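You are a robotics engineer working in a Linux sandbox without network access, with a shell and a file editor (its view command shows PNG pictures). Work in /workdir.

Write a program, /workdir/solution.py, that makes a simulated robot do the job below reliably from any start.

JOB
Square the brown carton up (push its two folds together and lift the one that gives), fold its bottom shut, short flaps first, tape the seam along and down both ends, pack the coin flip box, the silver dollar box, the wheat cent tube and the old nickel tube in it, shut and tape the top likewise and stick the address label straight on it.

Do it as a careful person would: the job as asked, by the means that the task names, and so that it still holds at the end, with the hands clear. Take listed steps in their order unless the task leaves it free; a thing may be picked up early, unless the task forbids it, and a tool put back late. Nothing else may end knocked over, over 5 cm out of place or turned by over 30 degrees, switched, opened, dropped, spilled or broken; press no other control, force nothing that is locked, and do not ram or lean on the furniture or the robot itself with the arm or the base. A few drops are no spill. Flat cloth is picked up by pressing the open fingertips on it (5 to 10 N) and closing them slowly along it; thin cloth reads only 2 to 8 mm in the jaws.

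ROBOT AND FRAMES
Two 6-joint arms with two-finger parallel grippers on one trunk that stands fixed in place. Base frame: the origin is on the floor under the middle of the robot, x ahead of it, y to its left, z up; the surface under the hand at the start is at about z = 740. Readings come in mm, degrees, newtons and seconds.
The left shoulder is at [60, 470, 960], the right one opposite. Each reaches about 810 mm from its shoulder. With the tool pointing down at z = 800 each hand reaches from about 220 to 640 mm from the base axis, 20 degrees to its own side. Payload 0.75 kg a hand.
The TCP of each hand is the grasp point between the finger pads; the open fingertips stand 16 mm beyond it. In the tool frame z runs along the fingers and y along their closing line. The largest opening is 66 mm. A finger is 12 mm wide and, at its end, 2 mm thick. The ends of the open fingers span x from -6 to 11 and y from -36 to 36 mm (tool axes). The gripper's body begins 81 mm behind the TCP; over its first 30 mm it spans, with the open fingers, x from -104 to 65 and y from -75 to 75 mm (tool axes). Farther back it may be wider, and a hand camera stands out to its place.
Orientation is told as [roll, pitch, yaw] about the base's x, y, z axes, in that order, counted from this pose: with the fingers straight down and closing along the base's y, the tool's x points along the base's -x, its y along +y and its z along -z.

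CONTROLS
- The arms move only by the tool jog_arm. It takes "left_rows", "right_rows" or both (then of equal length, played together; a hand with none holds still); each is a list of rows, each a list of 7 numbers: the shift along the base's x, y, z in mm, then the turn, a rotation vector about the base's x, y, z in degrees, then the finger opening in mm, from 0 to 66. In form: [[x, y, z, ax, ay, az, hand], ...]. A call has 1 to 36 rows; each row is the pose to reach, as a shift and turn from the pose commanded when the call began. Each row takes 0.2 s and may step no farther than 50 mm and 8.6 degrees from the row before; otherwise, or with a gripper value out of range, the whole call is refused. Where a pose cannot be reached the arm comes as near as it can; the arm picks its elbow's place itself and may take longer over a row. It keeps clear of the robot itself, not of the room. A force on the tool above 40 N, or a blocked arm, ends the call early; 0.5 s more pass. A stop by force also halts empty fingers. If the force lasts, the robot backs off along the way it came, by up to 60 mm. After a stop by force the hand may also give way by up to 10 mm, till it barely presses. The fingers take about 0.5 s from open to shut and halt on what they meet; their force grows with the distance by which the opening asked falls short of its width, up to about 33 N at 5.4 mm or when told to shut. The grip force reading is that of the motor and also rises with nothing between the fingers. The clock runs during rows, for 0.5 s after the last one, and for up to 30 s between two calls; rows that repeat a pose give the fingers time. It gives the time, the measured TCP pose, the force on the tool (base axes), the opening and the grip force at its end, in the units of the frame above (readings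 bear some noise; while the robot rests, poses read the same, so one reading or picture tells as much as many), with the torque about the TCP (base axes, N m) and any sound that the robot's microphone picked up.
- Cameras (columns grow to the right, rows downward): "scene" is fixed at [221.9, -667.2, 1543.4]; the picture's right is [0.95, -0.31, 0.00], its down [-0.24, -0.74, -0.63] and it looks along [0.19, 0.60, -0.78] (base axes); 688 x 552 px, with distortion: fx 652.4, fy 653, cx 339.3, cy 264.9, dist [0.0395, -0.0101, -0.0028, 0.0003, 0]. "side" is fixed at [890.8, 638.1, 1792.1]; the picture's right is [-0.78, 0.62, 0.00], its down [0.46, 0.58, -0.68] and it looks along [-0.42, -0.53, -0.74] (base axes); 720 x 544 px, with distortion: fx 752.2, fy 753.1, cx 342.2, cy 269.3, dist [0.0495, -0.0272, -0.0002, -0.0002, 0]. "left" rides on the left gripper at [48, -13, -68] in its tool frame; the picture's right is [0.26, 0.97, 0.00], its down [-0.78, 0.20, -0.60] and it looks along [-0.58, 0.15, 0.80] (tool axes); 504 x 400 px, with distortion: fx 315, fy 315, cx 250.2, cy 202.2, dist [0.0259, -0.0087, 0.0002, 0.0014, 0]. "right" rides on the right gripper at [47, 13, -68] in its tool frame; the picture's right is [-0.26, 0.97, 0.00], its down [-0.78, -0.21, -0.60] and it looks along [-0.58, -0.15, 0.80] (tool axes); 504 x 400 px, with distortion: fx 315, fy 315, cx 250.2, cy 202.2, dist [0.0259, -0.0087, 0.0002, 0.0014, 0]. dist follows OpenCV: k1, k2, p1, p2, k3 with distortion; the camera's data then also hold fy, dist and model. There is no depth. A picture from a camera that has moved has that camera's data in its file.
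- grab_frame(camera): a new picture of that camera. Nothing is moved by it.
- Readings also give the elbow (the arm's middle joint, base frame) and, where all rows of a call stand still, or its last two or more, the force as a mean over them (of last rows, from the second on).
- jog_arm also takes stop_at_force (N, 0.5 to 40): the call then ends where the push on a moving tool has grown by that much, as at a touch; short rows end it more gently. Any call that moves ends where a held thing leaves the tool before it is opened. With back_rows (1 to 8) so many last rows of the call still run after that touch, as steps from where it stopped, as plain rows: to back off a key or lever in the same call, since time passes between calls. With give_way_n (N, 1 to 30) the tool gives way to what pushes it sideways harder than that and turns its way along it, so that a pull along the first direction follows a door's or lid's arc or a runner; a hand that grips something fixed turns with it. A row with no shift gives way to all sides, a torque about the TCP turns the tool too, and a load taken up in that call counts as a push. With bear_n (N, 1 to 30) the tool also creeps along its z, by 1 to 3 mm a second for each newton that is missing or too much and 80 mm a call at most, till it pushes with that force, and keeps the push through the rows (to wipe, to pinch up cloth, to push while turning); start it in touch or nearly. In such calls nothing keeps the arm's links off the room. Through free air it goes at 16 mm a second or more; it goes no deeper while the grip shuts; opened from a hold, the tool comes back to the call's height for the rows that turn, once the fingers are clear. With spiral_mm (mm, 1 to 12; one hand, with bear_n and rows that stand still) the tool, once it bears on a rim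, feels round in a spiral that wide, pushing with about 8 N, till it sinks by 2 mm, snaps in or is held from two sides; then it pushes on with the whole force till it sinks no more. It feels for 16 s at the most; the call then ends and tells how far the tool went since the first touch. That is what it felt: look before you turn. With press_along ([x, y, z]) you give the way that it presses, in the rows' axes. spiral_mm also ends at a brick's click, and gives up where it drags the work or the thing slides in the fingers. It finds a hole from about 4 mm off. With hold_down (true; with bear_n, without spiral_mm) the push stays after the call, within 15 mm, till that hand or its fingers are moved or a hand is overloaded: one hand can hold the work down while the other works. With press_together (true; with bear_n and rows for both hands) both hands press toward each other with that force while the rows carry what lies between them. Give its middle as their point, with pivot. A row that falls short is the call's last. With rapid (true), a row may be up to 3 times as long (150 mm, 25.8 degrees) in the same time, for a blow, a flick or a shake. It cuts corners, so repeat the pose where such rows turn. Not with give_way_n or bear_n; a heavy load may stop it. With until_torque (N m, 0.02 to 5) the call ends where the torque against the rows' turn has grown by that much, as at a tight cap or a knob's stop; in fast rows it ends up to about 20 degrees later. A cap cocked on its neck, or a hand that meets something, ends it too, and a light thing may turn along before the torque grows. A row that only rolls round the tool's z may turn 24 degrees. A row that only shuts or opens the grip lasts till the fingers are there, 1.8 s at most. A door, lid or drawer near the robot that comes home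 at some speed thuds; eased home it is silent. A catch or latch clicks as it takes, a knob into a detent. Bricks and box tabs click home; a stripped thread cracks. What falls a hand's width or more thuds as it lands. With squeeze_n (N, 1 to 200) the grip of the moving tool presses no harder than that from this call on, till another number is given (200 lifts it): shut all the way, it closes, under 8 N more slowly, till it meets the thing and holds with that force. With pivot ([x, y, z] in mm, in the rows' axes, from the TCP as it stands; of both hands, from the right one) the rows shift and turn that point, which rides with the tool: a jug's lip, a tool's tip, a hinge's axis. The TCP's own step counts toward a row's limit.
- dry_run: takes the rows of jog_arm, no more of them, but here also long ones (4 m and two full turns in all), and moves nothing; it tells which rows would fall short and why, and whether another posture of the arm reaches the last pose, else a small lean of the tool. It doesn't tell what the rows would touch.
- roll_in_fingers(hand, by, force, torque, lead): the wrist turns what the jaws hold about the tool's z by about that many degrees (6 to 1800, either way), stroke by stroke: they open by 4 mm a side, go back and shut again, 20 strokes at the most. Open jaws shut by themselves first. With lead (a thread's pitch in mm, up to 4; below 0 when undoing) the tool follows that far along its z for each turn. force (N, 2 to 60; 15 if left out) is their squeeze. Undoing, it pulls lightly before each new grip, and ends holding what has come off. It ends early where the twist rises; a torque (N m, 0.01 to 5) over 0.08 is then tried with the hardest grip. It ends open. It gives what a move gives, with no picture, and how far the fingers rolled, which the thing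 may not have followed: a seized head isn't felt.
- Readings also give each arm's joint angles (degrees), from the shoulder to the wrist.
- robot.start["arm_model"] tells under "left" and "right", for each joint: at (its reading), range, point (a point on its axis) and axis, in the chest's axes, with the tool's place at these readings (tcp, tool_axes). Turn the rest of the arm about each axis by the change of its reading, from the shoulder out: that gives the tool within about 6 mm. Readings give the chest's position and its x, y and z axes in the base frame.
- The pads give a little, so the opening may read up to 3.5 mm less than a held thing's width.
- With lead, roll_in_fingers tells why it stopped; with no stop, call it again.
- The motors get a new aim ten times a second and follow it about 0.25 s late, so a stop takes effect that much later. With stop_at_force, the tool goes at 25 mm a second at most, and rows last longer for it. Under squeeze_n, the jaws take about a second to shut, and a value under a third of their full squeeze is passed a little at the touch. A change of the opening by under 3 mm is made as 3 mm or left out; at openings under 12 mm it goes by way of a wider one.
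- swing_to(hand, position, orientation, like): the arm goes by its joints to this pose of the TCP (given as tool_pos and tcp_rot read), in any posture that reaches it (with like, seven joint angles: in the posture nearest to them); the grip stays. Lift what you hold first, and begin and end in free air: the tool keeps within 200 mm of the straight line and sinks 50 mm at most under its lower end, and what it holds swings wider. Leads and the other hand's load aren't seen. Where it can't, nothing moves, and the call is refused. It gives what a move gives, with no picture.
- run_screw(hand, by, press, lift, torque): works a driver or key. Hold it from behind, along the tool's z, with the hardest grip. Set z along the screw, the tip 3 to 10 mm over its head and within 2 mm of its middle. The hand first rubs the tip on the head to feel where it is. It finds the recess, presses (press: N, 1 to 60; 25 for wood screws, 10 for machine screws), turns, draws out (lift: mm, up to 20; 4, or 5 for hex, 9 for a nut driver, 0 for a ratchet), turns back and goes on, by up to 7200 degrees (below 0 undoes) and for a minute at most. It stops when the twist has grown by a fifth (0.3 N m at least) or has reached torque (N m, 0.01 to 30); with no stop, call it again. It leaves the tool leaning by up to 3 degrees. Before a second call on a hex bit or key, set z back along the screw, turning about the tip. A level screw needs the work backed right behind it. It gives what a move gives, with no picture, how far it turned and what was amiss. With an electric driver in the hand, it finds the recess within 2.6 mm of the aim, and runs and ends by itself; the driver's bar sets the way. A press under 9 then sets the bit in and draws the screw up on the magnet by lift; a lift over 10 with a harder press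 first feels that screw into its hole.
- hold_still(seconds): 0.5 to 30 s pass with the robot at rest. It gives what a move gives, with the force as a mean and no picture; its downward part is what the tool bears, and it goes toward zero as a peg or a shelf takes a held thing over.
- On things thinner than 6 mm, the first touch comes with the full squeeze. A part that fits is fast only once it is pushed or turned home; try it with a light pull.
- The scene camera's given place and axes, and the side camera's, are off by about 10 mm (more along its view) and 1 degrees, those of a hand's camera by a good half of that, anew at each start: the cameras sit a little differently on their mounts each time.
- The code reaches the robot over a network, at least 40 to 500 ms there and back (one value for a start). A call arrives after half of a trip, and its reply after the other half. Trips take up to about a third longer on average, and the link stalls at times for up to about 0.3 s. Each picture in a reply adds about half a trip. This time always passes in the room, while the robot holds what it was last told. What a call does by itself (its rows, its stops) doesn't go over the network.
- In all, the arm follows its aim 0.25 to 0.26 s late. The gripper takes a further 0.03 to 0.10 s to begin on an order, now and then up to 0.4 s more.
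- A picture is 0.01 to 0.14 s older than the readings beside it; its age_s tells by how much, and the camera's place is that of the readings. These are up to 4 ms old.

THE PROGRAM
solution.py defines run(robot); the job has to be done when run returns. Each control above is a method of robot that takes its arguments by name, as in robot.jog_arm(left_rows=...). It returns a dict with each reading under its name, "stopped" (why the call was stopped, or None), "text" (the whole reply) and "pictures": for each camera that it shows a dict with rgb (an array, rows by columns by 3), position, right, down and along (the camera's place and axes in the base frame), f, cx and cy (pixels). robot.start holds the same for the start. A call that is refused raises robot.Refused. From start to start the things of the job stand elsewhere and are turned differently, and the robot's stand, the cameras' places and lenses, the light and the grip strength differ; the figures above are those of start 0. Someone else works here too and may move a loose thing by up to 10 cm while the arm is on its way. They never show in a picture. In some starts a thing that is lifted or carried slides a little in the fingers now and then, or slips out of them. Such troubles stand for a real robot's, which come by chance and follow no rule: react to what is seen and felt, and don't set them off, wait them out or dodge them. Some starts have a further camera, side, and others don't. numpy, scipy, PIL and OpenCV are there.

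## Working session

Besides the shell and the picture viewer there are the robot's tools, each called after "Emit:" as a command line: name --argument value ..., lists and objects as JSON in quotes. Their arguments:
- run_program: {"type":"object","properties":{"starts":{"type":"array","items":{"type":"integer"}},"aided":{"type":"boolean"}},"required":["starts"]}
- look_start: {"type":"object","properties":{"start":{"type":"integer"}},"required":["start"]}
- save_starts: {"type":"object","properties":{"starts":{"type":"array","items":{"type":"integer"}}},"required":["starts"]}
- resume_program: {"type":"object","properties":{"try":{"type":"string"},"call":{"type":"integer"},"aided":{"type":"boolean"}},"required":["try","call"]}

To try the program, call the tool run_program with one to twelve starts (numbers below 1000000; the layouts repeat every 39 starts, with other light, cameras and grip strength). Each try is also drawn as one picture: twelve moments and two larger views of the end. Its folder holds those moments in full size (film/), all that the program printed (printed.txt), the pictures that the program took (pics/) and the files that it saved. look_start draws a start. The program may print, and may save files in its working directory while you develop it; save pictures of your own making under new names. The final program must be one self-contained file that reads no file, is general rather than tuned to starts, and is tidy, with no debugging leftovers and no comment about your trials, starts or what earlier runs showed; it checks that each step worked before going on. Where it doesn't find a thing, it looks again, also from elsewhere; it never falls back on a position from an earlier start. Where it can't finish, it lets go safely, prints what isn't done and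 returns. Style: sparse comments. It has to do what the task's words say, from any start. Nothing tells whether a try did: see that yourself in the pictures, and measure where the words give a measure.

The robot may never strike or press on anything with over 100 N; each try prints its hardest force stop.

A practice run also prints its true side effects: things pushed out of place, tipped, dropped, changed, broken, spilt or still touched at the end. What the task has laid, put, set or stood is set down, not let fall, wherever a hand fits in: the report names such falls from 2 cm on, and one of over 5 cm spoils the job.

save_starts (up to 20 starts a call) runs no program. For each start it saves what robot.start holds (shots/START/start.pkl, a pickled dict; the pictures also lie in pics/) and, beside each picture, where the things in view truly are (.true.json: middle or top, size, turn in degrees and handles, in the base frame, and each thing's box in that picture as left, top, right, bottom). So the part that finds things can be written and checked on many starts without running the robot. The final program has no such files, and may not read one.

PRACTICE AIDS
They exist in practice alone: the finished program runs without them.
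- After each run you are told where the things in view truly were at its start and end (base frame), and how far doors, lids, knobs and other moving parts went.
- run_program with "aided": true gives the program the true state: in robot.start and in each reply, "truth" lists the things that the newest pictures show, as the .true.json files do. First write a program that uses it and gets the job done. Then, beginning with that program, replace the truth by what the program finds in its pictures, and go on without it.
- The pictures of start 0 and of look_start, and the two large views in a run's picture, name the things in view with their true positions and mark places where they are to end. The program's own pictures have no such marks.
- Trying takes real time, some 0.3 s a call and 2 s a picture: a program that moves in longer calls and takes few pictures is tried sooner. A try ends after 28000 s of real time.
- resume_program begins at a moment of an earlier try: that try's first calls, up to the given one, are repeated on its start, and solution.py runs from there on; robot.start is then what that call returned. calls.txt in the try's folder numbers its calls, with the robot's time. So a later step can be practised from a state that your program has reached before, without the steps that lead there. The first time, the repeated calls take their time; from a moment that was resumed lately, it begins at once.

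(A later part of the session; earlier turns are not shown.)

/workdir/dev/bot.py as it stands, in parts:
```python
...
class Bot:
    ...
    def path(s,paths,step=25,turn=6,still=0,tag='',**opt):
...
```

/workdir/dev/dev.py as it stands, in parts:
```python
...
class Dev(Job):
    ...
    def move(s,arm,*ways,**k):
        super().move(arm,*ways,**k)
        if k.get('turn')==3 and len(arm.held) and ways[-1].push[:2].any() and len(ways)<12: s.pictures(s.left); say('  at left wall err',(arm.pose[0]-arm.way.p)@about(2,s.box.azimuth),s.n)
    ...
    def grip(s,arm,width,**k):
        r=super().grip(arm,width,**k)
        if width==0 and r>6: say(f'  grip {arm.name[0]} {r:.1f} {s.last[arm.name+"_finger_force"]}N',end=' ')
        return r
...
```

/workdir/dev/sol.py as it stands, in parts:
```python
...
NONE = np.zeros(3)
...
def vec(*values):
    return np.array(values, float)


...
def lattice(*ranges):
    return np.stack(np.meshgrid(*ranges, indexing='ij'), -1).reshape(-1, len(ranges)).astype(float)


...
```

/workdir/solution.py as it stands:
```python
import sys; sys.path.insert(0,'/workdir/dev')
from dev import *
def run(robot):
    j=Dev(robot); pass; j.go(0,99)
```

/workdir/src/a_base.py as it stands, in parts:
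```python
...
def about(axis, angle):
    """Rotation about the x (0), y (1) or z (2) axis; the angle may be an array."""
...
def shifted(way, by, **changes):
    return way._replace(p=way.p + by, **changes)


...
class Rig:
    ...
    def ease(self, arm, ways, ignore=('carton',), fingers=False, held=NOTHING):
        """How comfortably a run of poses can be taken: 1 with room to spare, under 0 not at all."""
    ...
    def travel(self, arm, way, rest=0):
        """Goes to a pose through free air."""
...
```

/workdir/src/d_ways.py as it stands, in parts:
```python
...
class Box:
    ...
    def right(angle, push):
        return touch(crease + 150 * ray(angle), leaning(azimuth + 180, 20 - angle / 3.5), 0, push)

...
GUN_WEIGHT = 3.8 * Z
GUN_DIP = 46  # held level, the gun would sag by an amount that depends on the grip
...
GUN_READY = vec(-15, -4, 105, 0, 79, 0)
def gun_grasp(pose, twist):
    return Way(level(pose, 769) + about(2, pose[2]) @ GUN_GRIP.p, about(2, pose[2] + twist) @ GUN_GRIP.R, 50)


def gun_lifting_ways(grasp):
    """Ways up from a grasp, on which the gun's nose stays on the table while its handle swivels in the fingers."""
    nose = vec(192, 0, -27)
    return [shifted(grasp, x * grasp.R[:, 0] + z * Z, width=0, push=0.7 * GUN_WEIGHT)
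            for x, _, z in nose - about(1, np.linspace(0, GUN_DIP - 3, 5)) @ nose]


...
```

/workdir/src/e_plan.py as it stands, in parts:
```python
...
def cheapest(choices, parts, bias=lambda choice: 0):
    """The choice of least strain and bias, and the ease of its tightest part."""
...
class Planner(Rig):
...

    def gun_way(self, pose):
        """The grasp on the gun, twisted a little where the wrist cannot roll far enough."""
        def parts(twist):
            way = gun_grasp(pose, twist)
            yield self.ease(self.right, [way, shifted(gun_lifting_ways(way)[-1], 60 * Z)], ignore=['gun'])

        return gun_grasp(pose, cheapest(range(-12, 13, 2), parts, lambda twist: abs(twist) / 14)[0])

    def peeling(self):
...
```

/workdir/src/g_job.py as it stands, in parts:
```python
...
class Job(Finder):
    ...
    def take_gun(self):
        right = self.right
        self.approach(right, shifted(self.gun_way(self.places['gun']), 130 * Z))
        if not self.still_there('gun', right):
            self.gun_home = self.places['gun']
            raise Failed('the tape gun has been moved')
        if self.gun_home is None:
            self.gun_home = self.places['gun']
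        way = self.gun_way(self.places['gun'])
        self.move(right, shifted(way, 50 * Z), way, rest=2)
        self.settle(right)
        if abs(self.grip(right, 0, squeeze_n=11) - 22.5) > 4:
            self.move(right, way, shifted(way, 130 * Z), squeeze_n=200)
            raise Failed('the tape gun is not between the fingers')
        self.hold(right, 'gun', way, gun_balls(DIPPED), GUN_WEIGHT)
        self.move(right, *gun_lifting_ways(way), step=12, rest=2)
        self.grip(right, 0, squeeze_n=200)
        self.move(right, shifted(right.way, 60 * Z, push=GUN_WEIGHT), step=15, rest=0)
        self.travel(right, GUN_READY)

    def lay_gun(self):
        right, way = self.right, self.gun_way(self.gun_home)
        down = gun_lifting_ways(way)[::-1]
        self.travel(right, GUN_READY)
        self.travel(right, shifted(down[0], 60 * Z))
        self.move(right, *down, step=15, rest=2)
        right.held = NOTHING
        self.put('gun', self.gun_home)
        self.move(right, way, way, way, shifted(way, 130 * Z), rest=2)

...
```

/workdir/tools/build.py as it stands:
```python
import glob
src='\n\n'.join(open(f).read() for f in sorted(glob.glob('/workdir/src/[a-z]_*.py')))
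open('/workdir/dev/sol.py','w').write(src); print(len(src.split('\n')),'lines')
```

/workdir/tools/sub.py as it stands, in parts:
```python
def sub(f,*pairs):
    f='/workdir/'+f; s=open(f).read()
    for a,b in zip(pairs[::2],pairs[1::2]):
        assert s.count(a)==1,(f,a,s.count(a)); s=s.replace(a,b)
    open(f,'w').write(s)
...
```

```bash
cd /workdir; cat src/f_job.py; cat dev/dev.py; cat tools/full.sh tools/res.sh tools/fakeall.sh tools/o.sh
```

```text
# ---------------------------------------------------------------- finding things

SURVEY = {
    'left': ((-43, -27, 137, -70, 31, 95), (-20, 28, 82, -64, 74, 41), (-2, 30, 80, -59, 74, 63),
             (-4, 18, 71, -65, 62, -85), (-7, -21, 107, -46, 89, -43), (-58, 17, 93, 68, 52, -57),
             (-61, -3, 121, 37, 72, -8), (-58, 5, 89, 50, 60, 118), (-55, 7, 92, 45, 29, 127)),
    'right': ((47, 20, 85, -39, 86, 30), (61, 18, 78, -37, 96, 37), (0, 20, 66, 35, 87, 52),
              (-14, -15, 105, 0, 100, 0), (27, 14, 90, -29, 25, -85), (-3, 28, 81, 67, 90, -40),
              (-28, -6, 120, 25, 100, -33), (3, -33, 142, 61, 46, -101))}

# A thing's shape, the lowest and highest x, y and azimuth to try, the steps between, the least match, and its size.
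Sought = namedtuple('Sought', 'shape low high step least size', defaults=[()])
SOUGHT = {'table edge': Sought(lying(TABLE_EDGE), (100, 0, -8), (400, 0, 8), (4, 1, .5), 15),
          'leaflet': Sought(lying(LEAFLET), (480, -520, -40), (860, 150, 40), (12, 16, 4), 20),
          'carton': Sought(lying(FLAT), (280, -460, -140), (660, 60, -40), (10, 10, 4), 7),
          'gun': Sought(lying(GUN, 769), (180, -820, -70), (660, -250, 100), (14, 14, 10), 15),
          'feeder': Sought(lying(FEEDER), (400, -120, -70), (780, 420, 70), (10, 10, 10), 15),
          'board': Sought(lying(BOARD), (230, -80, 0), (600, 460, 172), (14, 14, 8), 10)}
FALLEN = {name: [Sought(lying(part), (180, -330, 0, 745), (640, 500, 340, 745), (12, 12, 20, 4), 14, size)
                 for size, part in faces(*GOODS[name])] for name in GOODS}
SOUGHT.update({name: ways[0]._replace(low=(180, -180, 0, 745), high=(640, 500, 160, 745)) for name, ways in FALLEN.items()})


class Finder(Planner):
    def __init__(self, robot):
        super().__init__(robot)
        self.fixed_cameras = [name for name in robot.start['pictures'] if name not in ('left', 'right')]
        self.fixes, self.woods = {}, {}
        self.fallen = set()

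    def picture(self, name):
        return self.corrected(View(name, self.call('grab_frame', camera=name)['pictures'][name], self))

    def corrected(self, view):
        view.eye, view.axes = view.placed(self.fixes.get(view.name, np.zeros(12)))
        view.wood = self.woods.get(view.name, view.wood)
        return view

    def pictures(self, *arms):
        return [self.picture(name) for name in [arm.name for arm in arms] + self.fixed_cameras]

    def survey(self):
        """Shows the table to the cameras from many sides, calibrates arms and cameras by it and finds the things."""
        self.things['unseen'] = [block(vec(600, 0, TABLE), 0, (800, 1800, 100))]
        self.put('leaflet', vec(560, -200, 0))
        self.things['leaflet'] = [b._replace(half=b.half + 240 * Y) for b in self.things['leaflet']]
        for arm in self.arms:
            self.swing(arm, arm.goal + vec(0, -2, 1, 0, 0, 0))
        self.park()
        views = self.pictures(*self.arms)
        for arm in self.arms:
            for posture in SURVEY[arm.name]:
                self.travel(arm, vec(*posture), rest=2)
                views.append(self.picture(arm.name))
            views += self.pictures()
            self.park(arm)
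        tracks = feature_tracks(views)
        self.calibrate(views, tracks)
        tops = []
        for name, height in (('feeder', 815), ('coin flip box', 788), ('silver dollar box', 774)):
            found = self.seek(name, views)
            tops += [level(found.pose, height)] * int(found.match > SOUGHT[name].least)
        self.calibrate(views, tracks, tops)
        for arm in self.arms:
            arm.offset = self.fixes[arm.name][:6]
            arm.goal = arm.goal + arm.offset
        missing = [name for name in SOUGHT if not self.recognise(name, views)]
        for name in missing:
            self.locate(name, near=False)
        del self.things['unseen']

    def calibrate(self, views, tracks, tops=()):
        self.fixes = calibrate(views, tracks, tops)
        if 'left' not in self.fixes or 'right' not in self.fixes:
            raise Failed('a hand camera could not be calibrated')
        table = lattice(range(350, 600, 10), range(-600, 300, 10), [TABLE])
        for name in {view.name for view in views}:
            own = [self.corrected(view) for view in views if view.name == name]
            self.woods[name] = np.median(np.vstack([v.rgb[v.pixels(table)][v.clear[v.pixels(table)] > 0] for v in own]), 0)
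        for view in views:
            self.corrected(view).cache = {key: view.cache[key] for key in view.cache if not isinstance(key, tuple)}

    def seek(self, name, views, reach=None):
        found = []
        for shape, low, high, step, _, size in FALLEN[name] if name in self.fallen else [SOUGHT[name]]:
            low, high, step = np.array([low, high, step], float)
            if reach:
                low[:2], high[:2] = self.places[name][:2] - reach, self.places[name][:2] + reach
            best = search(views, shape, lattice(*map(np.arange, low, high + step / 2, step)), 0.6 * step)
            found.append(best._replace(pose=np.r_[best.pose, size]))
        return max(found, key=lambda f: f.match)

    def recognise(self, name, views, reach=None):
        found = self.seek(name, views, reach)
        if found.match >= SOUGHT[name].least:
            self.put(name, found.pose)
        return found.match >= SOUGHT[name].least

    def view_from(self, arm, target, turn=0, distance=380):
        """A picture of a point by a hand's camera, from the side of its own shoulder or turned from there."""
        facing = azimuth_of(target - arm.shoulder) + turn

        def way(choice):
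            return looking(arm, target, distance + choice[2], facing + choice[0], choice[1])

        def parts(choice):
            yield self.ease(arm, [way(choice)], ignore=(), fingers=True, held=arm.held)
            yield self.room(arm, arm.solve(*way(choice)[:2])[None], arm.width)[0] / 30 if slack(arm.solve(*way(choice)[:2])) > 0 else -1

        choice, ease = cheapest(lattice(range(-40, 41, 10), (35, 45, 55, 65), (0, 60, 120)), parts,
                                lambda c: abs(c[0]) / 100 + abs(c[1] - 52) / 100 + c[2] / 400)
        if ease <= 0:
            return []
        if abs(arm.solve(*way(choice)[:2]) - arm.goal).max() > 12 or not arm.idle:
            arm.width = arm.width if len(arm.held) else OPEN
            self.travel(arm, way(choice), rest=2)
        arm.idle = True
        return [self.picture(arm.name)]

    def looks(self, target, arms, distance=380, right_turn=0):
        """Views of a point, more and from further sides each time that they are asked for."""
        views = []
        for turns, farther in (((-22, 22), 0), ((50, -50), 100), ((0, 75), 200)):
            for arm in arms:
                for turn in turns[len(arms) - 1:]:
                    views += self.view_from(arm, target, turn * arm.side + right_turn * (arm is self.right),
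                                            distance + farther + 150 * (arm is not arms[-1]))
            views += self.pictures()
            yield views

    def locate(self, name, near=True):
        sought = SOUGHT[name]
        target = level(self.places[name] if near else np.mean([sought.low, sought.high], 0), TABLE + 20)
        arm = self.left if target[1] > 0 else self.right
        for i, views in enumerate(self.looks(target, [arm], 420)):
            if self.recognise(name, views, 130 if near and i == 0 else None):
                return self.places[name]
        raise Failed(f'the {name} is not to be seen')

    def still_there(self, name, *arms):
        """Looks from where the hands are, and tells whether a thing lies where it was seen last."""
        before = self.places[name]
        if not self.recognise(name, self.pictures(*arms), 130):
            self.locate(name)
            return False
        now = self.places[name]
        return norm(now[:2] - before[:2]) < 12 and abs(wrap(now[2] - before[2], 90 if name in GOODS else 360)) < 8

    def see_carton(self, stands=False):
        """Finds the carton as it lies, flat or opened, and tells instead whether it stands, if that may be."""
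        middle = level(self.sleeve, TABLE + 75)
        self.things['carton'] = [block(level(middle, TABLE), self.sleeve[2], (330, 250, 160))]
        if stands:
            self.things['carton'].append(block(level(self.place, TABLE), 0, (330, 330, 250)))
        for i, views in enumerate(self.looks(middle, self.arms, 430)):
            shifts = np.arange(-50 - 50 * i, 51 + 50 * i, 10)
            found = search(views, sleeve, self.sleeve * (1, 1, 1, 0) + lattice(
                shifts, shifts, range(-12 - 8 * i, 13 + 8 * i, 4), range(2, 125, 6)), (6, 6, 2.5, 4))
            upright = stands and fit_box(views, upright_flaps(self.place, UPSIDE_DOWN), 140, False)
            if upright and upright.match > max(found.match, LEAST_MATCH):
                self.note_box(upright.pose, UPSIDE_DOWN)
                return
            if found.pose[3] < 12 and self.recognise('carton', views):
                return self.note_flat()
            if found.match > LEAST_MATCH:
                x, y, azimuth, shear = self.sleeve = found.pose
                centre = vec(x, y, TABLE) + 75 * cos(shear) * heading(azimuth)
                self.places['carton'] = np.r_[(vec(x, y, 0) + 75 * heading(azimuth))[:2], azimuth]
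                self.things['carton'] = [block(centre, azimuth, (224 + 150 * abs(cos(shear)), 246, 4 + 150 * sin(shear)))]
                return
        raise Failed('the carton is not to be seen')

    def note_flat(self):
        pose = self.places['carton']
        self.sleeve = np.r_[(level(pose) - 75 * heading(pose[2]))[:2], pose[2], 0]

    def note_box(self, pose, height):
        self.box = Box(pose, height)
        self.things['carton'] = [self.box.block]

    def see_gun(self):
        """How the gun sits in the right hand, as the left hand on the seam sees it."""
        found = search([self.picture('left'), self.picture('scene')], held_gun(*self.right.pose),
                       lattice(range(-35, 26, 5), range(10, 66, 2)), (3, 1.2))
        say('  gun in hand', found.pose, found.match)
        return found

    def see_box(self, expected, arms=None, taped=False):
        """The standing carton, sought round the place where it should be and with the flaps that it should have."""
        self.things['carton'] = [expected.block]
        for i, views in enumerate(self.looks(expected.at(0, 0, -10), arms or self.arms, right_turn=62 * taped)):
            for reach in (40, 130)[i > 0:]:
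                found = fit_box(views, expected, reach, taped)
                if found.match > LEAST_MATCH + 4 * (reach == 40) - i:
                    self.note_box(found.pose, expected.height)
                    return views
        raise Failed('the carton is not to be seen')

    def check_box(self, *arms, taped=False):
        """Raises if the cameras, from where they are, see the carton elsewhere than before."""
        found = fit_box(self.pictures(*arms), self.box, 120, taped)
        say('  check box', found.pose, found.match)
        if found.match > LEAST_MATCH and norm((found.pose - self.box.pose)[:3] * (1, 1, 2)) > 12:
            self.note_box(found.pose, self.box.height)
            raise Failed('the carton has been moved')

    def tape_shares(self):
        """Looks at the shut carton, and tells how much of the right end, the seam and the left end is taped."""
        views = self.see_box(shut(self.box), taped=True)
        box, shares = self.box, []
        for points, normal in (([box.at(-112, 0, -d) for d in (12, 17, 22, 27)], -box.along),
                               ([box.at(a, 0, 2) for a in range(-100, 101, 10)], Z),
                               ([box.at(112, 0, -d) for d in (12, 17, 22, 27)], box.along)):
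            tint = tape_tint(views, box, np.array(points), normal)
            say('  tape', (100 * tint).round())
            shares.append(np.mean(~(tint < 0.12)))
        return shares

    def seen_inside(self, name):
        """Whether the right hand, from above the open carton, sees a good's colour in it."""
        view = self.picture('right')
        opening = np.array([self.box.at(a, b) for a, b in lattice(range(-100, 101, 4), range(-68, 69, 4))])
        say('  inside', name, np.sum(view.colour(GOODS[name][0], 1)[view.pixels(opening)] > 25))
        return np.sum(view.colour(GOODS[name][0], 1)[view.pixels(opening)] > 25) >= 4

    def label_on_feeder(self):
        pose = self.places['feeder']
        spots = level(pose, TABLE + 75) + lattice((-10, 15, 40), (-34, 34), [0]) @ about(2, pose[2]).T
        white = [view.colour('white', 1)[view.pixels(spots)].mean() for view in self.pictures(self.left)]
        say('  label on feeder', white)
        return max(white) > 30

    def see_label(self):
        """Where the label lies on the carton (along, across and turn), or None unless it lies flat."""
        views, box = self.see_box(self.box, taped=True), self.box
        found = search(views, lying(LABEL, box.height + 3), np.r_[box.pose[:3]] + lattice(
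            range(-70, 71, 7), range(-70, 71, 7), range(-40, 41, 8)), (4, 4, 4))
        off = level(found.pose - box.pose[:3])
        say('  label', off @ box.along, off @ box.across, found.pose[2] - box.azimuth, found.match)
        return vec(off @ box.along, off @ box.across, found.pose[2] - box.azimuth) if found.match > 35 else None


LEAST_MATCH = 11


def fit_box(views, expected, reach, taped):
    shape, loose = standing(expected.height, taped), vec(1, 1, 1, 1, *[not taped] * 4)
    shifts = np.arange(-reach, reach + 1, 10)
    grid = expected.pose + lattice(shifts, shifts, np.arange(-reach, reach + 1, 10) / 2, *[[0]] * 5)
    pose = search(views, shape, grid, vec(6, 6, 3, 3, 4, 4, 4, 4) * loose, keep=2).pose
    for i in () if taped else range(4, 8):
        scan = np.tile(pose, (64, 1))
        scan[:, i] = np.linspace(-30, 159, 64)
        pose = scan[scores(views, shape, scan, 2).argmax()]
    return search(views, shape, pose[None], vec(2, 2, 1, 1.5, 2, 2, 2, 2) * loose, keep=1)


def tape_tint(views, box, points, normal):
    """How much the carton's colour at points of the seam differs from that beside them; nan where unseen."""
    tint = np.full(len(points), np.nan)
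    for view in views:
        rows, columns = view.pixels(points[:, None] + vec(-14, -8, 8, 14, -44, -38, 38, 44)[:, None] * box.across)
        colour = np.log(cv2.GaussianBlur(view.rgb, (0, 0), 0.8)[rows, columns] + 10.0)
        seen = view.clear[rows, columns].all(1) & (unit(view.eye - points) @ normal > 0.3)
        change = np.median(colour[:, :4], 1) - np.median(colour[:, 4:], 1)
        tint = np.fmax(tint, np.where(seen & (change[:, 0] > -0.3), norm(change), np.nan))
    return tint
"""development harness: logging, saving and resuming"""
import sys,pickle,os,time,cv2,numpy as np
sys.path.insert(0,'/workdir/dev')
import sol
from sol import *
np.set_printoptions(precision=1,suppress=True,linewidth=170)
OUT=open('out.txt','a',buffering=1)
def say(*a,**k): print(*a,file=OUT,**k)
sol.say=say
def pack(v):
    d=dict(v.__dict__); d['cache']={}; d['rgb']=cv2.imencode('.png',v.rgb)[1]; d['arm']=v.arm and v.arm.name; d['postures']={a.name:x for a,x in v.postures.items()}; return d
def unpack(d,arms):
    v=View.__new__(View); v.__dict__.update(d); v.rgb=cv2.imdecode(d['rgb'],1); A={a.name:a for a in arms}; v.arm=A.get(d['arm']); v.postures={A[n]:x for n,x in d['postures'].items()}; v.cache={}; return v
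class Dev(Job):
    n=0; t=0; truth={}; times={}
    def __init__(s,robot):
        super().__init__(robot); s.truth={}; s.shots=[]; s.cases=[]; s.note(robot.start)
    def note(s,r):
        for t in r.get('truth') or []: s.truth[t['name']]=dict(t,n=s.n)
        s.t=r.get('t',s.t)
    def call(s,control,**k):
        s.n+=1
        t0,t1=time.time(),s.t
        try: r=super().call(control,**k)
        except Exception as e: say(f'#{s.n} EXC',control,e); s.n-=0; raise
        s.note(r); s.reply=r
        s.times[control]=s.times.get(control,0)+vec(1,time.time()-t0,s.t-t1,len(k.get('left_rows') or k.get('right_rows') or ())*.2)
        if 'left_tool_pos' in r: s.last={k:v for k,v in r.items() if k not in('pictures','truth')}
        if r.get('stopped'): say(f'#{s.n} STOP',r['stopped'][:150])
        x=[l for l in r.get('text','').split('\n') if l and not l.startswith(('left_','right_','t:','chest','left joints','right joints','stopped','stops so far','heard'))]
        if x and control!='grab_frame': say(f'#{s.n} TEXT',*[l[:200] for l in x])
        if s.watch and control!='grab_frame': s.peek(*[a for a in s.arms if a.name+'_rows' in k])
        return r
    def check(s,reply,arms):
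        with open('rests.pkl','ab') as f:
            for a in arms: pickle.dump(dict(n=s.n,arm=a.name,goal=a.goal,sense=a.sense,push=a.push,sent=a.sent,read=a.read,offset=a.offset,held=len(a.held),rows=reply.get('heard'),err=a.pose[0]-a.way.p),f)
        super().check(reply,arms)
    def move(s,arm,*ways,**k):
        super().move(arm,*ways,**k)
        if k.get('turn')==3 and len(arm.held) and ways[-1].push[:2].any() and len(ways)<12: s.pictures(s.left); say('  at left wall err',(arm.pose[0]-arm.way.p)@about(2,s.box.azimuth),s.n)
    watch=()
    def peek(s,*arms):
        n=s.n; T={}
        for c in s.watch:
            r=s.call('grab_frame',camera=c); T.update({t['name']:t for t in r.get('truth') or []})
            cv2.imwrite(f'w_{n:04d}_{c}.jpg',r['pictures'][c]['rgb'][...,::-1])
        c=T.get('brown carton')
        say(f'#{n}',*[f"{a.name[0]} {a.pose[0]} w{a.opening:.1f} F{vec(*s.last[a.name+'_contact_force'])}" for a in arms],c and (c['centre'],c['yaw'],c['tilt']),' '.join(''.join(w[0] for w in k.split()[2:-1])+'%.0f'%t['now'] for k,t in T.items() if k.endswith(('flap','wall'))))
    def picture(s,name):
        v=super().picture(name); v.n=s.n; v.truth=s.reply.get('truth'); s.shots.append(pack(v)); return v
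    def state(s): return {k:v for k,v in s.__dict__.items() if k not in('robot','shots','reply','views') and not callable(v)}
    def fresh(s,views): return {t['name']:t for v in views for t in v.truth or []}
    def recognise(s,name,views,reach=None):
        t0=time.time(); seek=s.seek; got=[]; s.seek=lambda *a:got.append(seek(*a)) or got[0]
        try: ok=super().recognise(name,views,reach)
        finally: del s.seek
        f=got[0]; tr=true_pose(name,s.fresh(views)); e=''
        if tr is not None: e=f.pose[:len(tr)]-tr; e[2]=wrap(e[2],90 if 'dollar' in name else 180 if name in GOODS or name=='board' else 360)
        s.cases.append(('thing',name,[v.n for v in views],f,tr))
        say(f'#{s.n} {name}',f.pose,'m%.0f'%f.match,'err',e,'' if ok else 'MISSED'); return ok
    def see_box(s,expected,arms=None,**k):
        n=s.n
        try: V=super().see_box(expected,arms,**k)
        except Failed: say(f'#{s.n} box MISSED',sol.LAST.pose,'m%.0f'%sol.LAST.match,s.truth.get('brown carton')); raise
        finally: s.cases.append(('box',expected,[v['n'] for v in s.shots if v['n']>n],k))
        say(f'#{s.n} box',s.box.pose,'m%.0f'%sol.LAST.match,box_error(s.box,s.fresh(V))); return V
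    def see_carton(s,**k):
        n=s.n; near=s.sleeve
        try: return super().see_carton(**k)
        finally:
            s.cases.append(('sleeve',near,[v['n'] for v in s.shots if v['n']>n])); T={k:t for k,t in s.truth.items() if t['n']>n}
            say(f'#{s.n} sleeve',s.sleeve,'true m%.0f'%sol.LAST.match,*[(T[k]['centre'],T[k]['yaw'],T[k]['tilt']) for k in T if k=='brown carton'],*[T[k]['now'] for k in T if k.endswith('wall')])
    def go(s,first=0,last=99):
        try:
            for i,(_,step) in enumerate(s.steps()):
                if first<=i<=last:
                    t0=time.time(); step(); s.save(str(i)); say(f'== {i} {step.__name__} done, real {time.time()-t0:.0f}')
        except Exception:
            import traceback; say(traceback.format_exc()[-700:])
        finally: s.dump(); say('doubts',s.doubts,'times',{k:np.round(v).tolist() for k,v in s.times.items()})
    def save(s,name):
        pickle.dump(s.state(),open(f'st_{name}.pkl','wb')); say('SAVED',name,'call',s.n,'t',s.t,end=' ') 
    def grip(s,arm,width,**k):
        r=super().grip(arm,width,**k)
        if width==0 and r>6: say(f'  grip {arm.name[0]} {r:.1f} {s.last[arm.name+"_finger_force"]}N',end=' ')
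        return r
    def see_gun(s):
        f=super().see_gun(); t=s.truth.get('red tape gun'); say('   true gun tilt',t and (t['tilt'],s.n-t['n'])); return f
    def dump(s): pickle.dump((s.state(),s.shots),open('log.pkl','wb'))
def load(run):
    st,shots=pickle.load(open(run+'/log.pkl','rb')); j=Dev.__new__(Dev); j.__dict__.update(st)
    views=[unpack(d,j.arms) for d in shots]
    for v in views: j.corrected(v)
    return j,views
class Fake:
    """stands in for the robot: goes where it is told"""
    Refused=RuntimeError
    def __init__(s,n): s.start=pickle.load(open(f'/workdir/shots/{n}/start.pkl','rb'))
def resume(robot,run,name):
    j=Dev.__new__(Dev); j.__dict__.update(pickle.load(open(f'/workdir/runs/{run}/st_{name}.pkl','rb'))); j.robot=robot; j.shots=[]; j.cases=[]; j.note(robot.start); j.reply=robot.start
    for a in j.arms: a.take(robot.start); a.__dict__.setdefault('trim',np.zeros(6)); a.__dict__.setdefault('idle',True); a.__dict__.setdefault('in_step',True)
    return j
def true_flat(j):
    T={k:t for k,t in j.truth.items() if t['n']==j.n}
    if 'brown carton' in T: t=T['brown carton']; return vec(*t['centre'][:2],t['yaw'])
    t=T['brown carton back wall']; c=np.array(t['centre']); a=unit(level(np.array(t['pivot'])-c)); return vec(*(c-150*a)[:2],azimuth_of(a))

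_search=sol.search
def search_(*a,**k): sol.LAST=_search(*a,**k); return sol.LAST
sol.search=search_
def true_pose(name,T):
    def tr(n,d=0,dyaw=0,key='centre'):
        if n in T: t=T[n]; return vec(*(np.reshape(t[key],-1)+d*heading(t['yaw']+dyaw))[:2],t['yaw']+dyaw)
    if name in GOODS: return np.r_[tr(name,0,90*('tube' in name)),T[name]['foot_top_z'][0]] if name in T else None
    return {'carton':lambda:tr('brown carton',75),'gun':lambda:tr('red tape gun',key='handles'),'feeder':lambda:tr('address label',0,90),'board':lambda:tr('goods board'),'leaflet':lambda:tr('carton leaflet',-95,90)}.get(name,lambda:None)()
def box_error(b,T):
    o={}
    for k,t in T.items():
        if k.endswith(('bottom' if b.height>UPRIGHT else 'top')+' flap'):
            n=min(('left','right','near','far'),key=lambda n:norm(getattr(b,n).hinge-t['pivot'])); f=getattr(b,n); d=f.hinge-t['pivot']
            o[n]=f"{n[0]}{t['now']:.0f}({d@b.along:.0f},{d@b.across:.0f},{d[2]:.0f})"
    return 'true '+' '.join(o[n] for n in('left','right','near','far') if n in o)
cd /workdir; python3 tools/build.py
cat > solution.py <<X
import sys; sys.path.insert(0,'/workdir/dev')
from dev import *
def run(robot):
    j=Dev(robot); ${3:-pass}; j.go(${1:-0},${2:-99})
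X
# res.sh run state first last [python]
cd /workdir; python3 tools/build.py
cat > solution.py <<X
import sys; sys.path.insert(0,'/workdir/dev')
from dev import *
def run(robot):
    j=resume(robot,'$1','$2'); ${5:-pass}; j.go($3,$4)
X
cd /workdir; python3 tools/build.py >/dev/null; export OMP_NUM_THREADS=1
python3 tools/fake.py $(seq 0 2 38) > /tmp/f0.txt 2>&1 & python3 tools/fake.py $(seq 1 2 38) > /tmp/f1.txt 2>&1; wait; cat /tmp/f0.txt /tmp/f1.txt | sort -n | tr -d "'" | cut -c1-330
for d in /workdir/runs/$1_*; do echo "--- $d"; tail -n ${2:-200} $d/out.txt | tr -s ' ' | cut -c1-200; done
```

```bash
cd /workdir; cat tools/fake.py; cat tools/tplan.py; grep -n "gun_grip\|GUN_GRIP\|ROLLER" src/c_fit.py; sed -n '/^def gun_grip/,/^GUN_GRIP/p' src/c_fit.py
```

```text
"""runs the job's logic without the simulator: the arms go where they are told, and things are where they should be"""
import sys,inspect,traceback; sys.path.insert(0,'/workdir/dev')
import os; os.chdir('/tmp')
from dev import *
import sol
L=pickle.load(open('/workdir/dev/layouts.pkl','rb'))
class F(Job):
    def __init__(s,n,seed=0):
        super().__init__(Fake(n)); s.n=n; s.rows={}; s.pics=0; s.calls=0; s.rng=np.random.default_rng(seed+n); s.log=[]; s.tight={}
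    def where(s):
        return [f.function for f in inspect.stack(0) if f.filename.endswith('sol.py')]
    def call(s,control,**k):
        s.calls+=1; w=s.where()
        key='look' if 'view_from' in w else 'park' if 'park' in w else 'travel' if 'travel' in w else 'work'
        s.rows[key]=s.rows.get(key,0)+len(k.get('left_rows') or k.get('right_rows') or ())*.2+.7
        if 'rows' in ''.join(k): s.heard+='rip '*4
        return dict(stopped=None,text='')
    def check(s,reply,arms): pass
    def play(s,steps,rest=0,**k):
        w=s.where()
        for a,run in steps.items():
            q=np.array([r[0] for r in run])
            ig=('table',) if 'travel' in w else ('table','carton','board')+('gun','feeder')*('open_sheet' not in w)+tuple(GOODS)*('take_good' in w or 'set_down' in w)
            if 'carton' in s.things or 1:
                r=s.room(a,q,a.width,ig,alone=True).min(); o=s.apart(a,q).min() if len(steps)==1 else 99
                name=next((f for f in w if f not in('play','move','move_both','travel','approach','grip','lift','settle')),'park')
                if r<-3:
                    name+='>'+min((k for k in s.things if k not in ig),key=lambda k:s.room(a,q,a.width,[x for x in s.things if x!=k],alone=True).min())[:7]
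                pass
                if r<-3: s.tight[name+'.'+a.name[0]+'T'*('travel' in w)]=min(round(r),s.tight.get(name+'.'+a.name[0]+'T'*('travel' in w),0))
                if o<0: s.tight[name+'.arms']=min(round(o),s.tight.get(name+'.arms',0))
        super().play(steps,rest,**k)
        for a in steps: a.read=a.goal-a.offset; a.opening=a.width
    def swing(s,a,q): super().swing(a,q); a.read=a.goal
    def grip(s,a,width,**k):
        super().grip(a,width,**k); f=inspect.stack(0)[1]
        if width==0: a.opening={'pinch':2.4,'take_gun':22}.get(f.function) or f.frame.f_locals['pose'][5]-1
        return a.opening
    def picture(s,name): s.pics+=1
    def survey(s):
        for k,v in L[s.n].items():
            if k=='carton': v=np.r_[(level(v)+75*heading(v[2]))[:2],v[2]]
            s.put('table edge' if k=='edge' else k,np.r_[v,GOODS[k][1]] if k in GOODS else v)
        for a in s.arms: a.read=a.goal=PARKED[a.name]; a.rest_here()
    def recognise(s,name,views,reach=None):
        if name=='carton' and 'locate' in s.where(): s.put(name,s.squaring_place(s.places[name],s.place)[0])
        s.put(name,s.places[name]); return True
    def see_gun(s): s.pics+=2; return Found(vec(-6,50),1,20)
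    def seen_inside(s,name): s.pics+=1; return True
    def label_on_feeder(s): s.pics+=3; return False
    def see_label(s): s.see_box(s.box,taped=True); return vec(0,-24,0)
    def tape_shares(s): s.see_box(shut(s.box),taped=True); return 1,1,1
def fit_box(views,e,reach,taped):
    w=J.where(); pose=e.pose.copy()
    if 'stand_up' in w or 'flip' in w: pose[:3]+=J.rng.normal(size=3)*(5,5,3)
    return Found(pose,1,25)
sol.fit_box=fit_box
sol.search=lambda views,shape,grid,*a,**k: Found(np.r_[J.sleeve[:3],88],1,25)
for n in map(int,sys.argv[1:]) if sys.argv[1:] else range(39):
    J=F(n); sol.say=lambda *a: J.log.append(' '.join(map(str,a))+' @'+'/'.join(f'{f.name}:{f.lineno}' for f in traceback.extract_tb(sys.exc_info()[2])[1:3] or traceback.extract_tb(sys.exc_info()[2]))) if 'TROUBLE' in a[0] else 0; t=time.time(); end='ok'
    try:
        for w,step in J.steps(): step()
    except Failed as e: end=f'FAILED {w}: {e}'
    except Exception: end=traceback.format_exc()
    print(n,end,round(sum(J.rows.values())),J.place,J.twist,J.tight,*dict.fromkeys(J.log),flush=True)
import sys; sys.path.insert(0,'/workdir/dev')
import os; os.chdir('/tmp')
from dev import *
L=pickle.load(open('/workdir/dev/layouts.pkl','rb'))
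def planner(s):
    p=Planner(Fake(s)); o=L[s]
    for k,v in o.items():
        if k=='carton': v=np.r_[(level(v)+75*heading(v[2]))[:2],v[2]]
        p.put('table edge' if k=='edge' else k,np.r_[v,GOODS[k][1]] if k in GOODS else v)
    return p
if __name__=='__main__':
  for s in map(int,sys.argv[1:]) if sys.argv[1:] else range(39):
    p=planner(s); t=time.time(); w,e=p.work_place(); t1=time.time()-t; to,e2=p.squaring_place(p.places['carton'],w); t2=time.time()-t-t1
    hi,lo=upright_flaps(w,UPSIDE_DOWN),upright_flaps(w,UPRIGHT); f=lambda g:''.join(str(int(np.clip(x*10,0,9))) if x>=0 else '-' for x in g)
    print(s,w,f(p.closing_eases(hi)),f(p.flipping_eases(hi)),f(p.closing_eases(lo)),p.peeling(),p.labelling(lo,p.peeling())[0],'| slide',(to-p.places['carton'])[:2],'yaw',to[2],'%.2f'%e2,np.array(p.squaring(to)[0])-(to[2],0),'%.2f'%p.squaring(to)[1],'%d %.2f'%p.standing_up(np.r_[(level(to)-75*heading(to[2]))[:2],to[2],88],w),'t %.0f %.0f'%(t1,t2),flush=True)
134:    rims = [circle(hub, 55, 28), circle(hub, 38, 24), circle(ROLLER + 25 * Z, 11, 6)]
137:                    orange=circle(hub, 47, 10)[:, 0], black=[ROLLER + 25 * Z])
144:        edges += [circle(hub + side, 55, 36)[24:], circle(ROLLER + side, 13.5, 12),
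146:    edges += [line(rim - 24 * Z, rim + 24 * Z, pitch=5) for rim in (ROLLER + 13.5 * heading(a) for a in (35, 215, 280))]
147:    tape = np.vstack([circle(hub, 55, 36)[27::2, 0], circle(ROLLER, 13.5, 12)[9:, 0]])
149:                    black=circle(ROLLER + 25 * Z, 7, 8)[:, 0])
152:def gun_grip(pose):
154:    return Way(GUN_GRIP.p + pose[..., :1] * X, about(1, -pose[..., 1]) @ GUN_GRIP.R)
159:        grip = gun_grip(pose)
244:ROLLER = vec(233, -31.5, 0)
245:GUN_GRIP = Way(vec(53, 0, 0), leaning(0, 0, 180))  # the tool in the gun's axes
def gun_grip(pose):
    """The tool in the gun's axes, once the gun has slid along its handle and dipped in the fingers."""
    return Way(GUN_GRIP.p + pose[..., :1] * X, about(1, -pose[..., 1]) @ GUN_GRIP.R)


def held_gun(p, R):
    def shape(pose):
        grip = gun_grip(pose)
        axes = R @ np.swapaxes(grip.R, 1, 2)
        return [(GUN_HEAD, p - (axes @ grip.p[..., None])[..., 0], axes)]
    return shape


def label_feeder():
    """Its origin is under the middle of the label, x points into the feeder."""
    body = cuboid((-22, 85), (-60, 60), (0, 75), 20)
    return coloured(body._replace(dots=np.vstack([body.dots, outline((-57, 57), (-38, 38), 75, 5)])),
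                    white=lattice((-52, -25, 0, 25, 52), (-34, 34), [75]),
                    black=np.vstack([lattice((-20, 10, 40, 70), (-49, 49), [75]), lattice([70], (-20, 20), [75])]))


def parcel(size, **spots):
    """A cuboid good; the spots on its top are given as shares of its length and width."""
    x, y, z = size
    return coloured(cuboid((-x / 2, x / 2), (-y / 2, y / 2), (0, z), 7),
                    **{colour: lattice(along, across, [1]) * size for colour, (along, across) in spots.items()})


def faces(colour, size):
    """Sizes and parts of a good as it may lie, its usual way first; a tube has a coloured stripe and cap."""
    x, y, z = size
    if x > 3 * y:
        return [(size, parcel(size, **{colour: (np.linspace(-.4, .4, 12), [0])})),
                (size, parcel(size, white=(np.linspace(-.4, .25, 6), [0]), **{colour: ((.42, .46), (-.25, 0, .25))}))]
    spots = {colour: (np.linspace(-.4, .4, 4), (-.36, 0, .36))}
    return [(s, parcel(s, **spots)) for s in dict.fromkeys([(x, y, z), (x, z, y), (y, z, x)])]


def leaflet():
    def at(up, across):
        return up / 2, across, up * cos(30)
    return coloured(Part(line(at(0, -210), at(0, 210), at(306, 210), at(306, -210), at(0, -210), pitch=25)),
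                    white=[at(up, s) for up in (10, 80, 150, 220, 296) for s in (-202, 202)]
                    + [at(up, s) for up in (8, 298) for s in range(-160, 161, 80)])


def panel(half, length, sides=(-1, 1), end=True):
    """A piece of card that runs along z from a crease on the x axis."""
    edges = [line((s * half, 0, 0), (s * half, 0, length)) for s in sides]
    edges += [line((-half, 0, length), (half, 0, length))] * end
    return Part(np.vstack(edges), np.array([[(-half, 0, 0), (2 * half, 0, 0), (0, 0, length)]], float))


def taped_lid():
    edges = [line((-111, s, -30), (-111, s, 2), (111, s, 2), (111, s, -30), pitch=8) for s in (-24, 24)]
    return coloured(Part(np.vstack(edges), np.array([[(-110, -75, 0), (220, 0, 0), (0, 150, 0)]], float)),
                    orange=lattice(range(-90, 91, 30), (-16, 16), [2]))


def carton_parts(rim, axes, shear, angles, open_below):
    """Walls and flaps of the squared carton; rim is the middle of its upper creases. Without angles it is taped."""
    parts, across = [(LID, rim, axes)] * (angles is None), about(2, -shear)[..., 0]
    for i, (offset, facing) in enumerate(((110 * X, 180 - shear), (-110 * X, -shear),
                                          (-75 * across, 180 + 0 * shear), (75 * across, 0 * shear))):
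        p, R = rim + (axes @ offset[..., None])[..., 0], axes @ about(2, facing)
        down = R @ about(0, 180)
        wall, flap = PANELS[i // 2]
        parts += [(wall, p, down)] + [(flap, p + 96 * down[..., 2], down)] * open_below
        if angles is not None:
            parts.append((flap, p - R[..., 2] * (4 if i < 2 else 0), R @ about(0, -angles[:, i])))
    return parts


def standing(height, taped):
    """The shape of the carton with its upper creases at a height; its pose is that of a Box."""
    return lambda pose: carton_parts(np.c_[pose[:, :2], np.full(len(pose), height)], about(2, pose[:, 2]),
                                     pose[:, 3], None if taped else pose[:, 4:], height > UPRIGHT)


def sleeve(pose):
    """The shape of the opened carton on its side; the pose is x, y and azimuth of the wall below, and the shear."""
    axes = about(2, pose[:, 2]) @ about(0, 90) @ about(2, 180)
    middle = np.c_[pose[:, :2], np.full(len(pose), TABLE + 2)] - 75 * (axes @ about(2, pose[:, 3]))[..., 0]
    return carton_parts(middle + 48 * axes[..., 2], axes, 180 - pose[:, 3], np.zeros((len(pose), 4)), True)


def wall_and_flap(half):
    wall = panel(half, 96, sides=[1])
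    return wall._replace(dots=np.vstack([wall.dots, line((-half, 0, 0), (half, 0, 0))])), panel(half - 3, 75)


UPSIDE_DOWN, UPRIGHT = 912.0, 838.0  # heights of the upper creases
ROLLER = vec(233, -31.5, 0)
GUN_GRIP = Way(vec(53, 0, 0), leaning(0, 0, 180))  # the tool in the gun's axes
```

```bash
cd /workdir; cat tools/sub.py; python3 - <<'E'
import sys; sys.path.insert(0,'tools')
from sub import sub
sub('src/d_ways.py','''def gun_lifting_ways(grasp):
    """Ways up from a grasp, on which the gun's nose stays on the table while its handle swivels in the fingers."""
    nose = vec(192, 0, -27)
    return [shifted(grasp, x * grasp.R[:, 0] + z * Z, width=0, push=0.7 * GUN_WEIGHT)
            for x, _, z in nose - about(1, np.linspace(0, GUN_DIP - 3, 5)) @ nose]
''','''def gun_lifting_ways(grasp, back):
    """Ways on which the gun is drawn back and then, with its nose on the table, swivels in the rising fingers."""
    nose = vec(192, 0, -27)
    arc = nose - about(1, np.linspace(0, GUN_DIP - 3, 5)) @ nose - back * X
    return [shifted(grasp, x * grasp.R[:, 0] + z * Z, width=0, push=0.7 * GUN_WEIGHT)
            for x, _, z in [NONE, *arc, arc[-1] + 60 * Z]]
''')
sub('src/e_plan.py','''    def gun_way(self, pose):
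        """The grasp on the gun, twisted a little where the wrist cannot roll far enough."""
        def parts(twist):
            way = gun_grasp(pose, twist)
            yield self.ease(self.right, [way, shifted(gun_lifting_ways(way)[-1], 60 * Z)], ignore=['gun'])

        return gun_grasp(pose, cheapest(range(-12, 13, 2), parts, lambda twist: abs(twist) / 14)[0])
''','''    def gun_ways(self, pose):
        """The grasp on the gun, twisted a little where the wrist cannot roll far enough, and the ways up from it."""
        def ways(twist, back):
            return gun_grasp(pose, twist), gun_lifting_ways(gun_grasp(pose, twist), back)

        def parts(choice):
            grasp, lifting = ways(*choice)
            yield self.ease(self.right, [grasp, lifting[1], lifting[-1]], ignore=['gun'])

        return ways(*cheapest(lattice(range(-12, 13, 2), (0, 30, 60, 90)), parts, lambda c: abs(c[0]) / 14 + c[1] / 200)[0])
''')
sub('src/g_job.py','''shifted(self.gun_way(self.places['gun']), 130 * Z))''','''shifted(self.gun_ways(self.places['gun'])[0], 130 * Z))''')
sub('src/g_job.py','''        way = self.gun_way(self.places['gun'])
''','''        way, lifting = self.gun_ways(self.places['gun'])
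''')
sub('src/g_job.py','''        self.move(right, *gun_lifting_ways(way), step=12, rest=2)
        self.grip(right, 0, squeeze_n=200)
        self.move(right, shifted(right.way, 60 * Z, push=GUN_WEIGHT), step=15, rest=0)
''','''        self.move(right, *lifting[:-1], step=12, rest=2)
        self.grip(right, 0, squeeze_n=200)
        self.move(right, lifting[-1]._replace(push=GUN_WEIGHT), step=15, rest=0)
''')
sub('src/g_job.py','''        right, way = self.right, self.gun_way(self.gun_home)
        down = gun_lifting_ways(way)[::-1]
        self.travel(right, GUN_READY)
        self.travel(right, shifted(down[0], 60 * Z))
        self.move(right, *down, step=15, rest=2)
''','''        right, (way, lifting) = self.right, self.gun_ways(self.gun_home)
        self.travel(right, GUN_READY)
        self.travel(right, lifting[-1])
        self.move(right, *lifting[-2::-1], step=15, rest=2)
''')
E
python3 tools/build.py; grep -n "gun_way\b" src/* dev/dev.py; python3 tools/fake.py 12 2>&1 | cut -c1-400
```

```text
def sub(f,*pairs):
    f='/workdir/'+f; s=open(f).read()
    for a,b in zip(pairs[::2],pairs[1::2]):
        assert s.count(a)==1,(f,a,s.count(a)); s=s.replace(a,b)
    open(f,'w').write(s)
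def cut(f,a,b,new):
    """replaces from the start of a up to the start of b"""
    f='/workdir/'+f; s=open(f).read(); assert s.count(a)==1,(f,a,s.count(a)); i=s.index(a); j=s.index(b,i+1) if b else len(s)
    open(f,'w').write(s[:i]+new+s[j:])
2250 lines
12 ok 944 [ 443. -171.  127.] 12 {'view_from>carton.lT': -31}
```

```bash
cd /workdir; sh tools/full.sh
```

```text
2250 lines
```

Emit:
run_program --starts '[12,7]' --aided true

```text
start 12: the program ran to its end; ended at 1405 s after 529 calls; force stops 1, the hardest at 40 N; side effects: swap carton front bottom is still touched; picture: runs/085_start12/film.png
truly, at the start (base frame, mm): brown carton middle [535.0, -149.0, 742.0], turned -98.0 degrees; coin flip box middle [394.0, 177.0, 768.0], turned 101.0 degrees; brown carton inside top [494.0, -143.0, 818.0], turned -98.0 degrees; silver dollar box middle [484.0, 196.0, 761.0], turned 101.0 degrees; wheat cent tube middle [464.0, 45.0, 762.0], turned 101.0 degrees; old nickel tube middle [453.0, 104.0, 762.0], turned 101.0 degrees; address label middle [659.0, 117.0, 815.0], turned -120.0 degrees; goods board middle [449.0, 125.0, 744.0], turned 101.0 degrees; brown carton left bottom flap middle [459.0, -102.0, 748.0], turned to 0.0 degrees (shut 90.0, open 0.0); brown carton front bottom flap middle [450.0, -136.0, 742.0], turned to 0.0 degrees (shut 90.0, open 0.0); brown carton back bottom flap middle [428.0, -285.0, 751.0], turned to 0.0 degrees (shut 90.0, open 0.0); brown carton left wall middle [540.0, -114.0, 748.0], turned to 2.0 degrees (shut 90.0, open 0.0); brown carton right bottom flap middle [427.0, -320.0, 744.0], turned to -0.0 degrees (shut 90.0, open 0.0); brown carton back wall middle [514.0, -297.0, 751.0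], turned to 178.0 degrees (shut 90.0, open 0.0); brown carton right wall middle [509.0, -332.0, 744.0], turned to 2.0 degrees (shut 90.0, open 0.0); brown carton left top flap middle [622.0, -126.0, 748.0], turned to 0.0 degrees (shut 90.0, open 0.0)
truly, at the end (base frame, mm): brown carton middle [216.0, -118.0, 860.0], turned 90.0 degrees; coin flip box middle [394.0, 179.0, 768.0], turned 101.0 degrees; silver dollar box middle [484.0, 196.0, 761.0], turned 101.0 degrees; wheat cent tube middle [464.0, 46.0, 762.0], turned 101.0 degrees; old nickel tube middle [510.0, -175.0, 754.0], turned -64.0 degrees; address label middle [659.0, 117.0, 815.0], turned -120.0 degrees; brown carton front top flap middle [297.0, -118.0, 891.0], turned to 10.0 degrees (shut 90.0, open 0.0); brown carton front bottom flap middle [189.0, -118.0, 805.0], turned to 89.3 degrees (shut 90.0, open 0.0); brown carton right wall middle [249.0, -4.0, 791.0], turned to 87.9 degrees (shut 90.0, open 0.0); brown carton right top flap middle [324.0, -4.0, 827.0], turned to -0.0 degrees (shut 90.0, open 0.0); brown carton left wall middle [250.0, -228.0, 791.0], turned to 87.9 degrees (shut 90.0, open 0.0); brown carton back bottom flap middle [221.0, -113.0, 735.0], turned to 87.6 degrees (shut 90.0, open 0.0); brown carton left top flap middle [324.0, -228.0, 826.0], turned to 0.2 degrees (shut 90.0, open 0.0); goods board middle [449.0, 126.0, 744.0], turned 101.0 degrees
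truly, parts that move: brown carton left bottom flap turns from 90 (shut) to 0 (open) degrees: 0 at the start, 0 to 154.3 on the way, 89.7 at the end; brown carton front bottom flap turns from 90 (shut) to 0 (open) degrees: 0 at the start, -0.9 to 90.4 on the way, 89.3 at the end; brown carton back bottom flap turns from 90 (shut) to 0 (open) degrees: 0 at the start, -1.7 to 90.4 on the way, 87.6 at the end; brown carton left wall turns from 90 (shut) to 0 (open) degrees: 2 at the start, 2 to 135 on the way, 87.9 at the end; brown carton right bottom flap turns from 90 (shut) to 0 (open) degrees: -0 at the start, -0 to 156.2 on the way, 89.8 at the end; brown carton back wall turns from 90 (shut) to 0 (open) degrees: 178 at the start, 45 to 178 on the way, 92.1 at the end; brown carton right wall turns from 90 (shut) to 0 (open) degrees: 2 at the start, 2 to 135 on the way, 87.9 at the end; brown carton left top flap turns from 90 (shut) to 0 (open) degrees: 0 at the start, 0 to 0.2 on the way, 0.2 at the end

start 7: the program ran to its end; ended at 1041 s after 426 calls; force stops 0; side effects: none; picture: runs/085_start7/film.png
truly, at the start (base frame, mm): brown carton middle [435.0, -207.0, 742.0], turned -103.0 degrees; coin flip box middle [451.0, 150.0, 768.0], turned -10.0 degrees; brown carton inside top [394.0, -197.0, 818.0], turned -103.0 degrees; silver dollar box middle [436.0, 59.0, 761.0], turned -10.0 degrees; wheat cent tube middle [302.0, 132.0, 762.0], turned -10.0 degrees; old nickel tube middle [361.0, 121.0, 762.0], turned -10.0 degrees; address label middle [584.0, 40.0, 815.0], turned -69.0 degrees; brown carton left bottom flap middle [363.0, -153.0, 748.0], turned to 0.0 degrees (shut 90.0, open 0.0); brown carton front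 bottom flap middle [351.0, -187.0, 742.0], turned to 0.0 degrees (shut 90.0, open 0.0); brown carton left wall middle [443.0, -172.0, 748.0], turned to 2.0 degrees (shut 90.0, open 0.0); brown carton back bottom flap middle [316.0, -332.0, 751.0], turned to 0.0 degrees (shut 90.0, open 0.0); brown carton left top flap middle [523.0, -192.0, 748.0], turned to 0.0 degrees (shut 90.0, open 0.0); brown carton back wall middle [400.0, -352.0, 751.0], turned to 178.0 degrees (shut 90.0, open 0.0); brown carton front top flap middle [519.0, -227.0, 742.0], turned to 0.0 degrees (shut 90.0, open 0.0); brown carton right bottom flap middle [312.0, -367.0, 744.0], turned to -0.0 degrees (shut 90.0, open 0.0); brown carton right wall middle [392.0, -387.0, 744.0], turned to 2.0 degrees (shut 90.0, open 0.0)
truly, at the end (base frame, mm): brown carton middle [358.0, -216.0, 790.0], turned 125.0 degrees; coin flip box middle [451.0, 150.0, 768.0], turned -10.0 degrees; silver dollar box middle [436.0, 60.0, 761.0], turned -10.0 degrees; wheat cent tube middle [470.0, -191.0, 789.0], turned -56.0 degrees; old nickel tube middle [470.0, -192.0, 761.0], turned -59.0 degrees; address label middle [584.0, 41.0, 815.0], turned -69.0 degrees; brown carton front top flap middle [358.0, -216.0, 876.0], turned to 1.0 degrees (shut 90.0, open 0.0); brown carton right top flap middle [355.0, -79.0, 872.0], turned to -0.0 degrees (shut 90.0, open 0.0); brown carton back top flap middle [480.0, -124.0, 876.0], turned to -0.0 degrees (shut 90.0, open 0.0); brown carton left top flap middle [484.0, -261.0, 872.0], turned to 0.1 degrees (shut 90.0, open 0.0); brown carton right wall middle [355.0, -78.0, 790.0], turned to 88.0 degrees (shut 90.0, open 0.0); brown carton front bottom flap middle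 [389.0, -194.0, 742.0], turned to 90.2 degrees (shut 90.0, open 0.0); brown carton right bottom flap middle [378.0, -109.0, 746.0], turned to 89.9 degrees (shut 90.0, open 0.0); brown carton back wall middle [480.0, -124.0, 790.0], turned to 92.0 degrees (shut 90.0, open 0.0); brown carton left wall middle [484.0, -261.0, 790.0], turned to 88.0 degrees (shut 90.0, open 0.0); brown carton back bottom flap middle [449.0, -146.0, 742.0], turned to 90.0 degrees (shut 90.0, open 0.0)
truly, parts that move: brown carton left bottom flap turns from 90 (shut) to 0 (open) degrees: 0 at the start, -1.4 to 155.9 on the way, 89.9 at the end; brown carton front bottom flap turns from 90 (shut) to 0 (open) degrees: 0 at the start, -3.2 to 90.3 on the way, 90.2 at the end; brown carton left wall turns from 90 (shut) to 0 (open) degrees: 2 at the start, 2 to 135 on the way, 88 at the end; brown carton back bottom flap turns from 90 (shut) to 0 (open) degrees: 0 at the start, -2.4 to 90.3 on the way, 90 at the end; brown carton left top flap turns from 90 (shut) to 0 (open) degrees: 0 at the start, 0 to 0.1 on the way, 0.1 at the end; brown carton back wall turns from 90 (shut) to 0 (open) degrees: 178 at the start, 45 to 178 on the way, 92 at the end; brown carton front top flap turns from 90 (shut) to 0 (open) degrees: 0 at the start, 0 to 2.4 on the way, 1 at the end; brown carton right bottom flap turns from 90 (shut) to 0 (open) degrees: -0 at the start, -1 to 155.7 on the way, 89.9 at the end
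```

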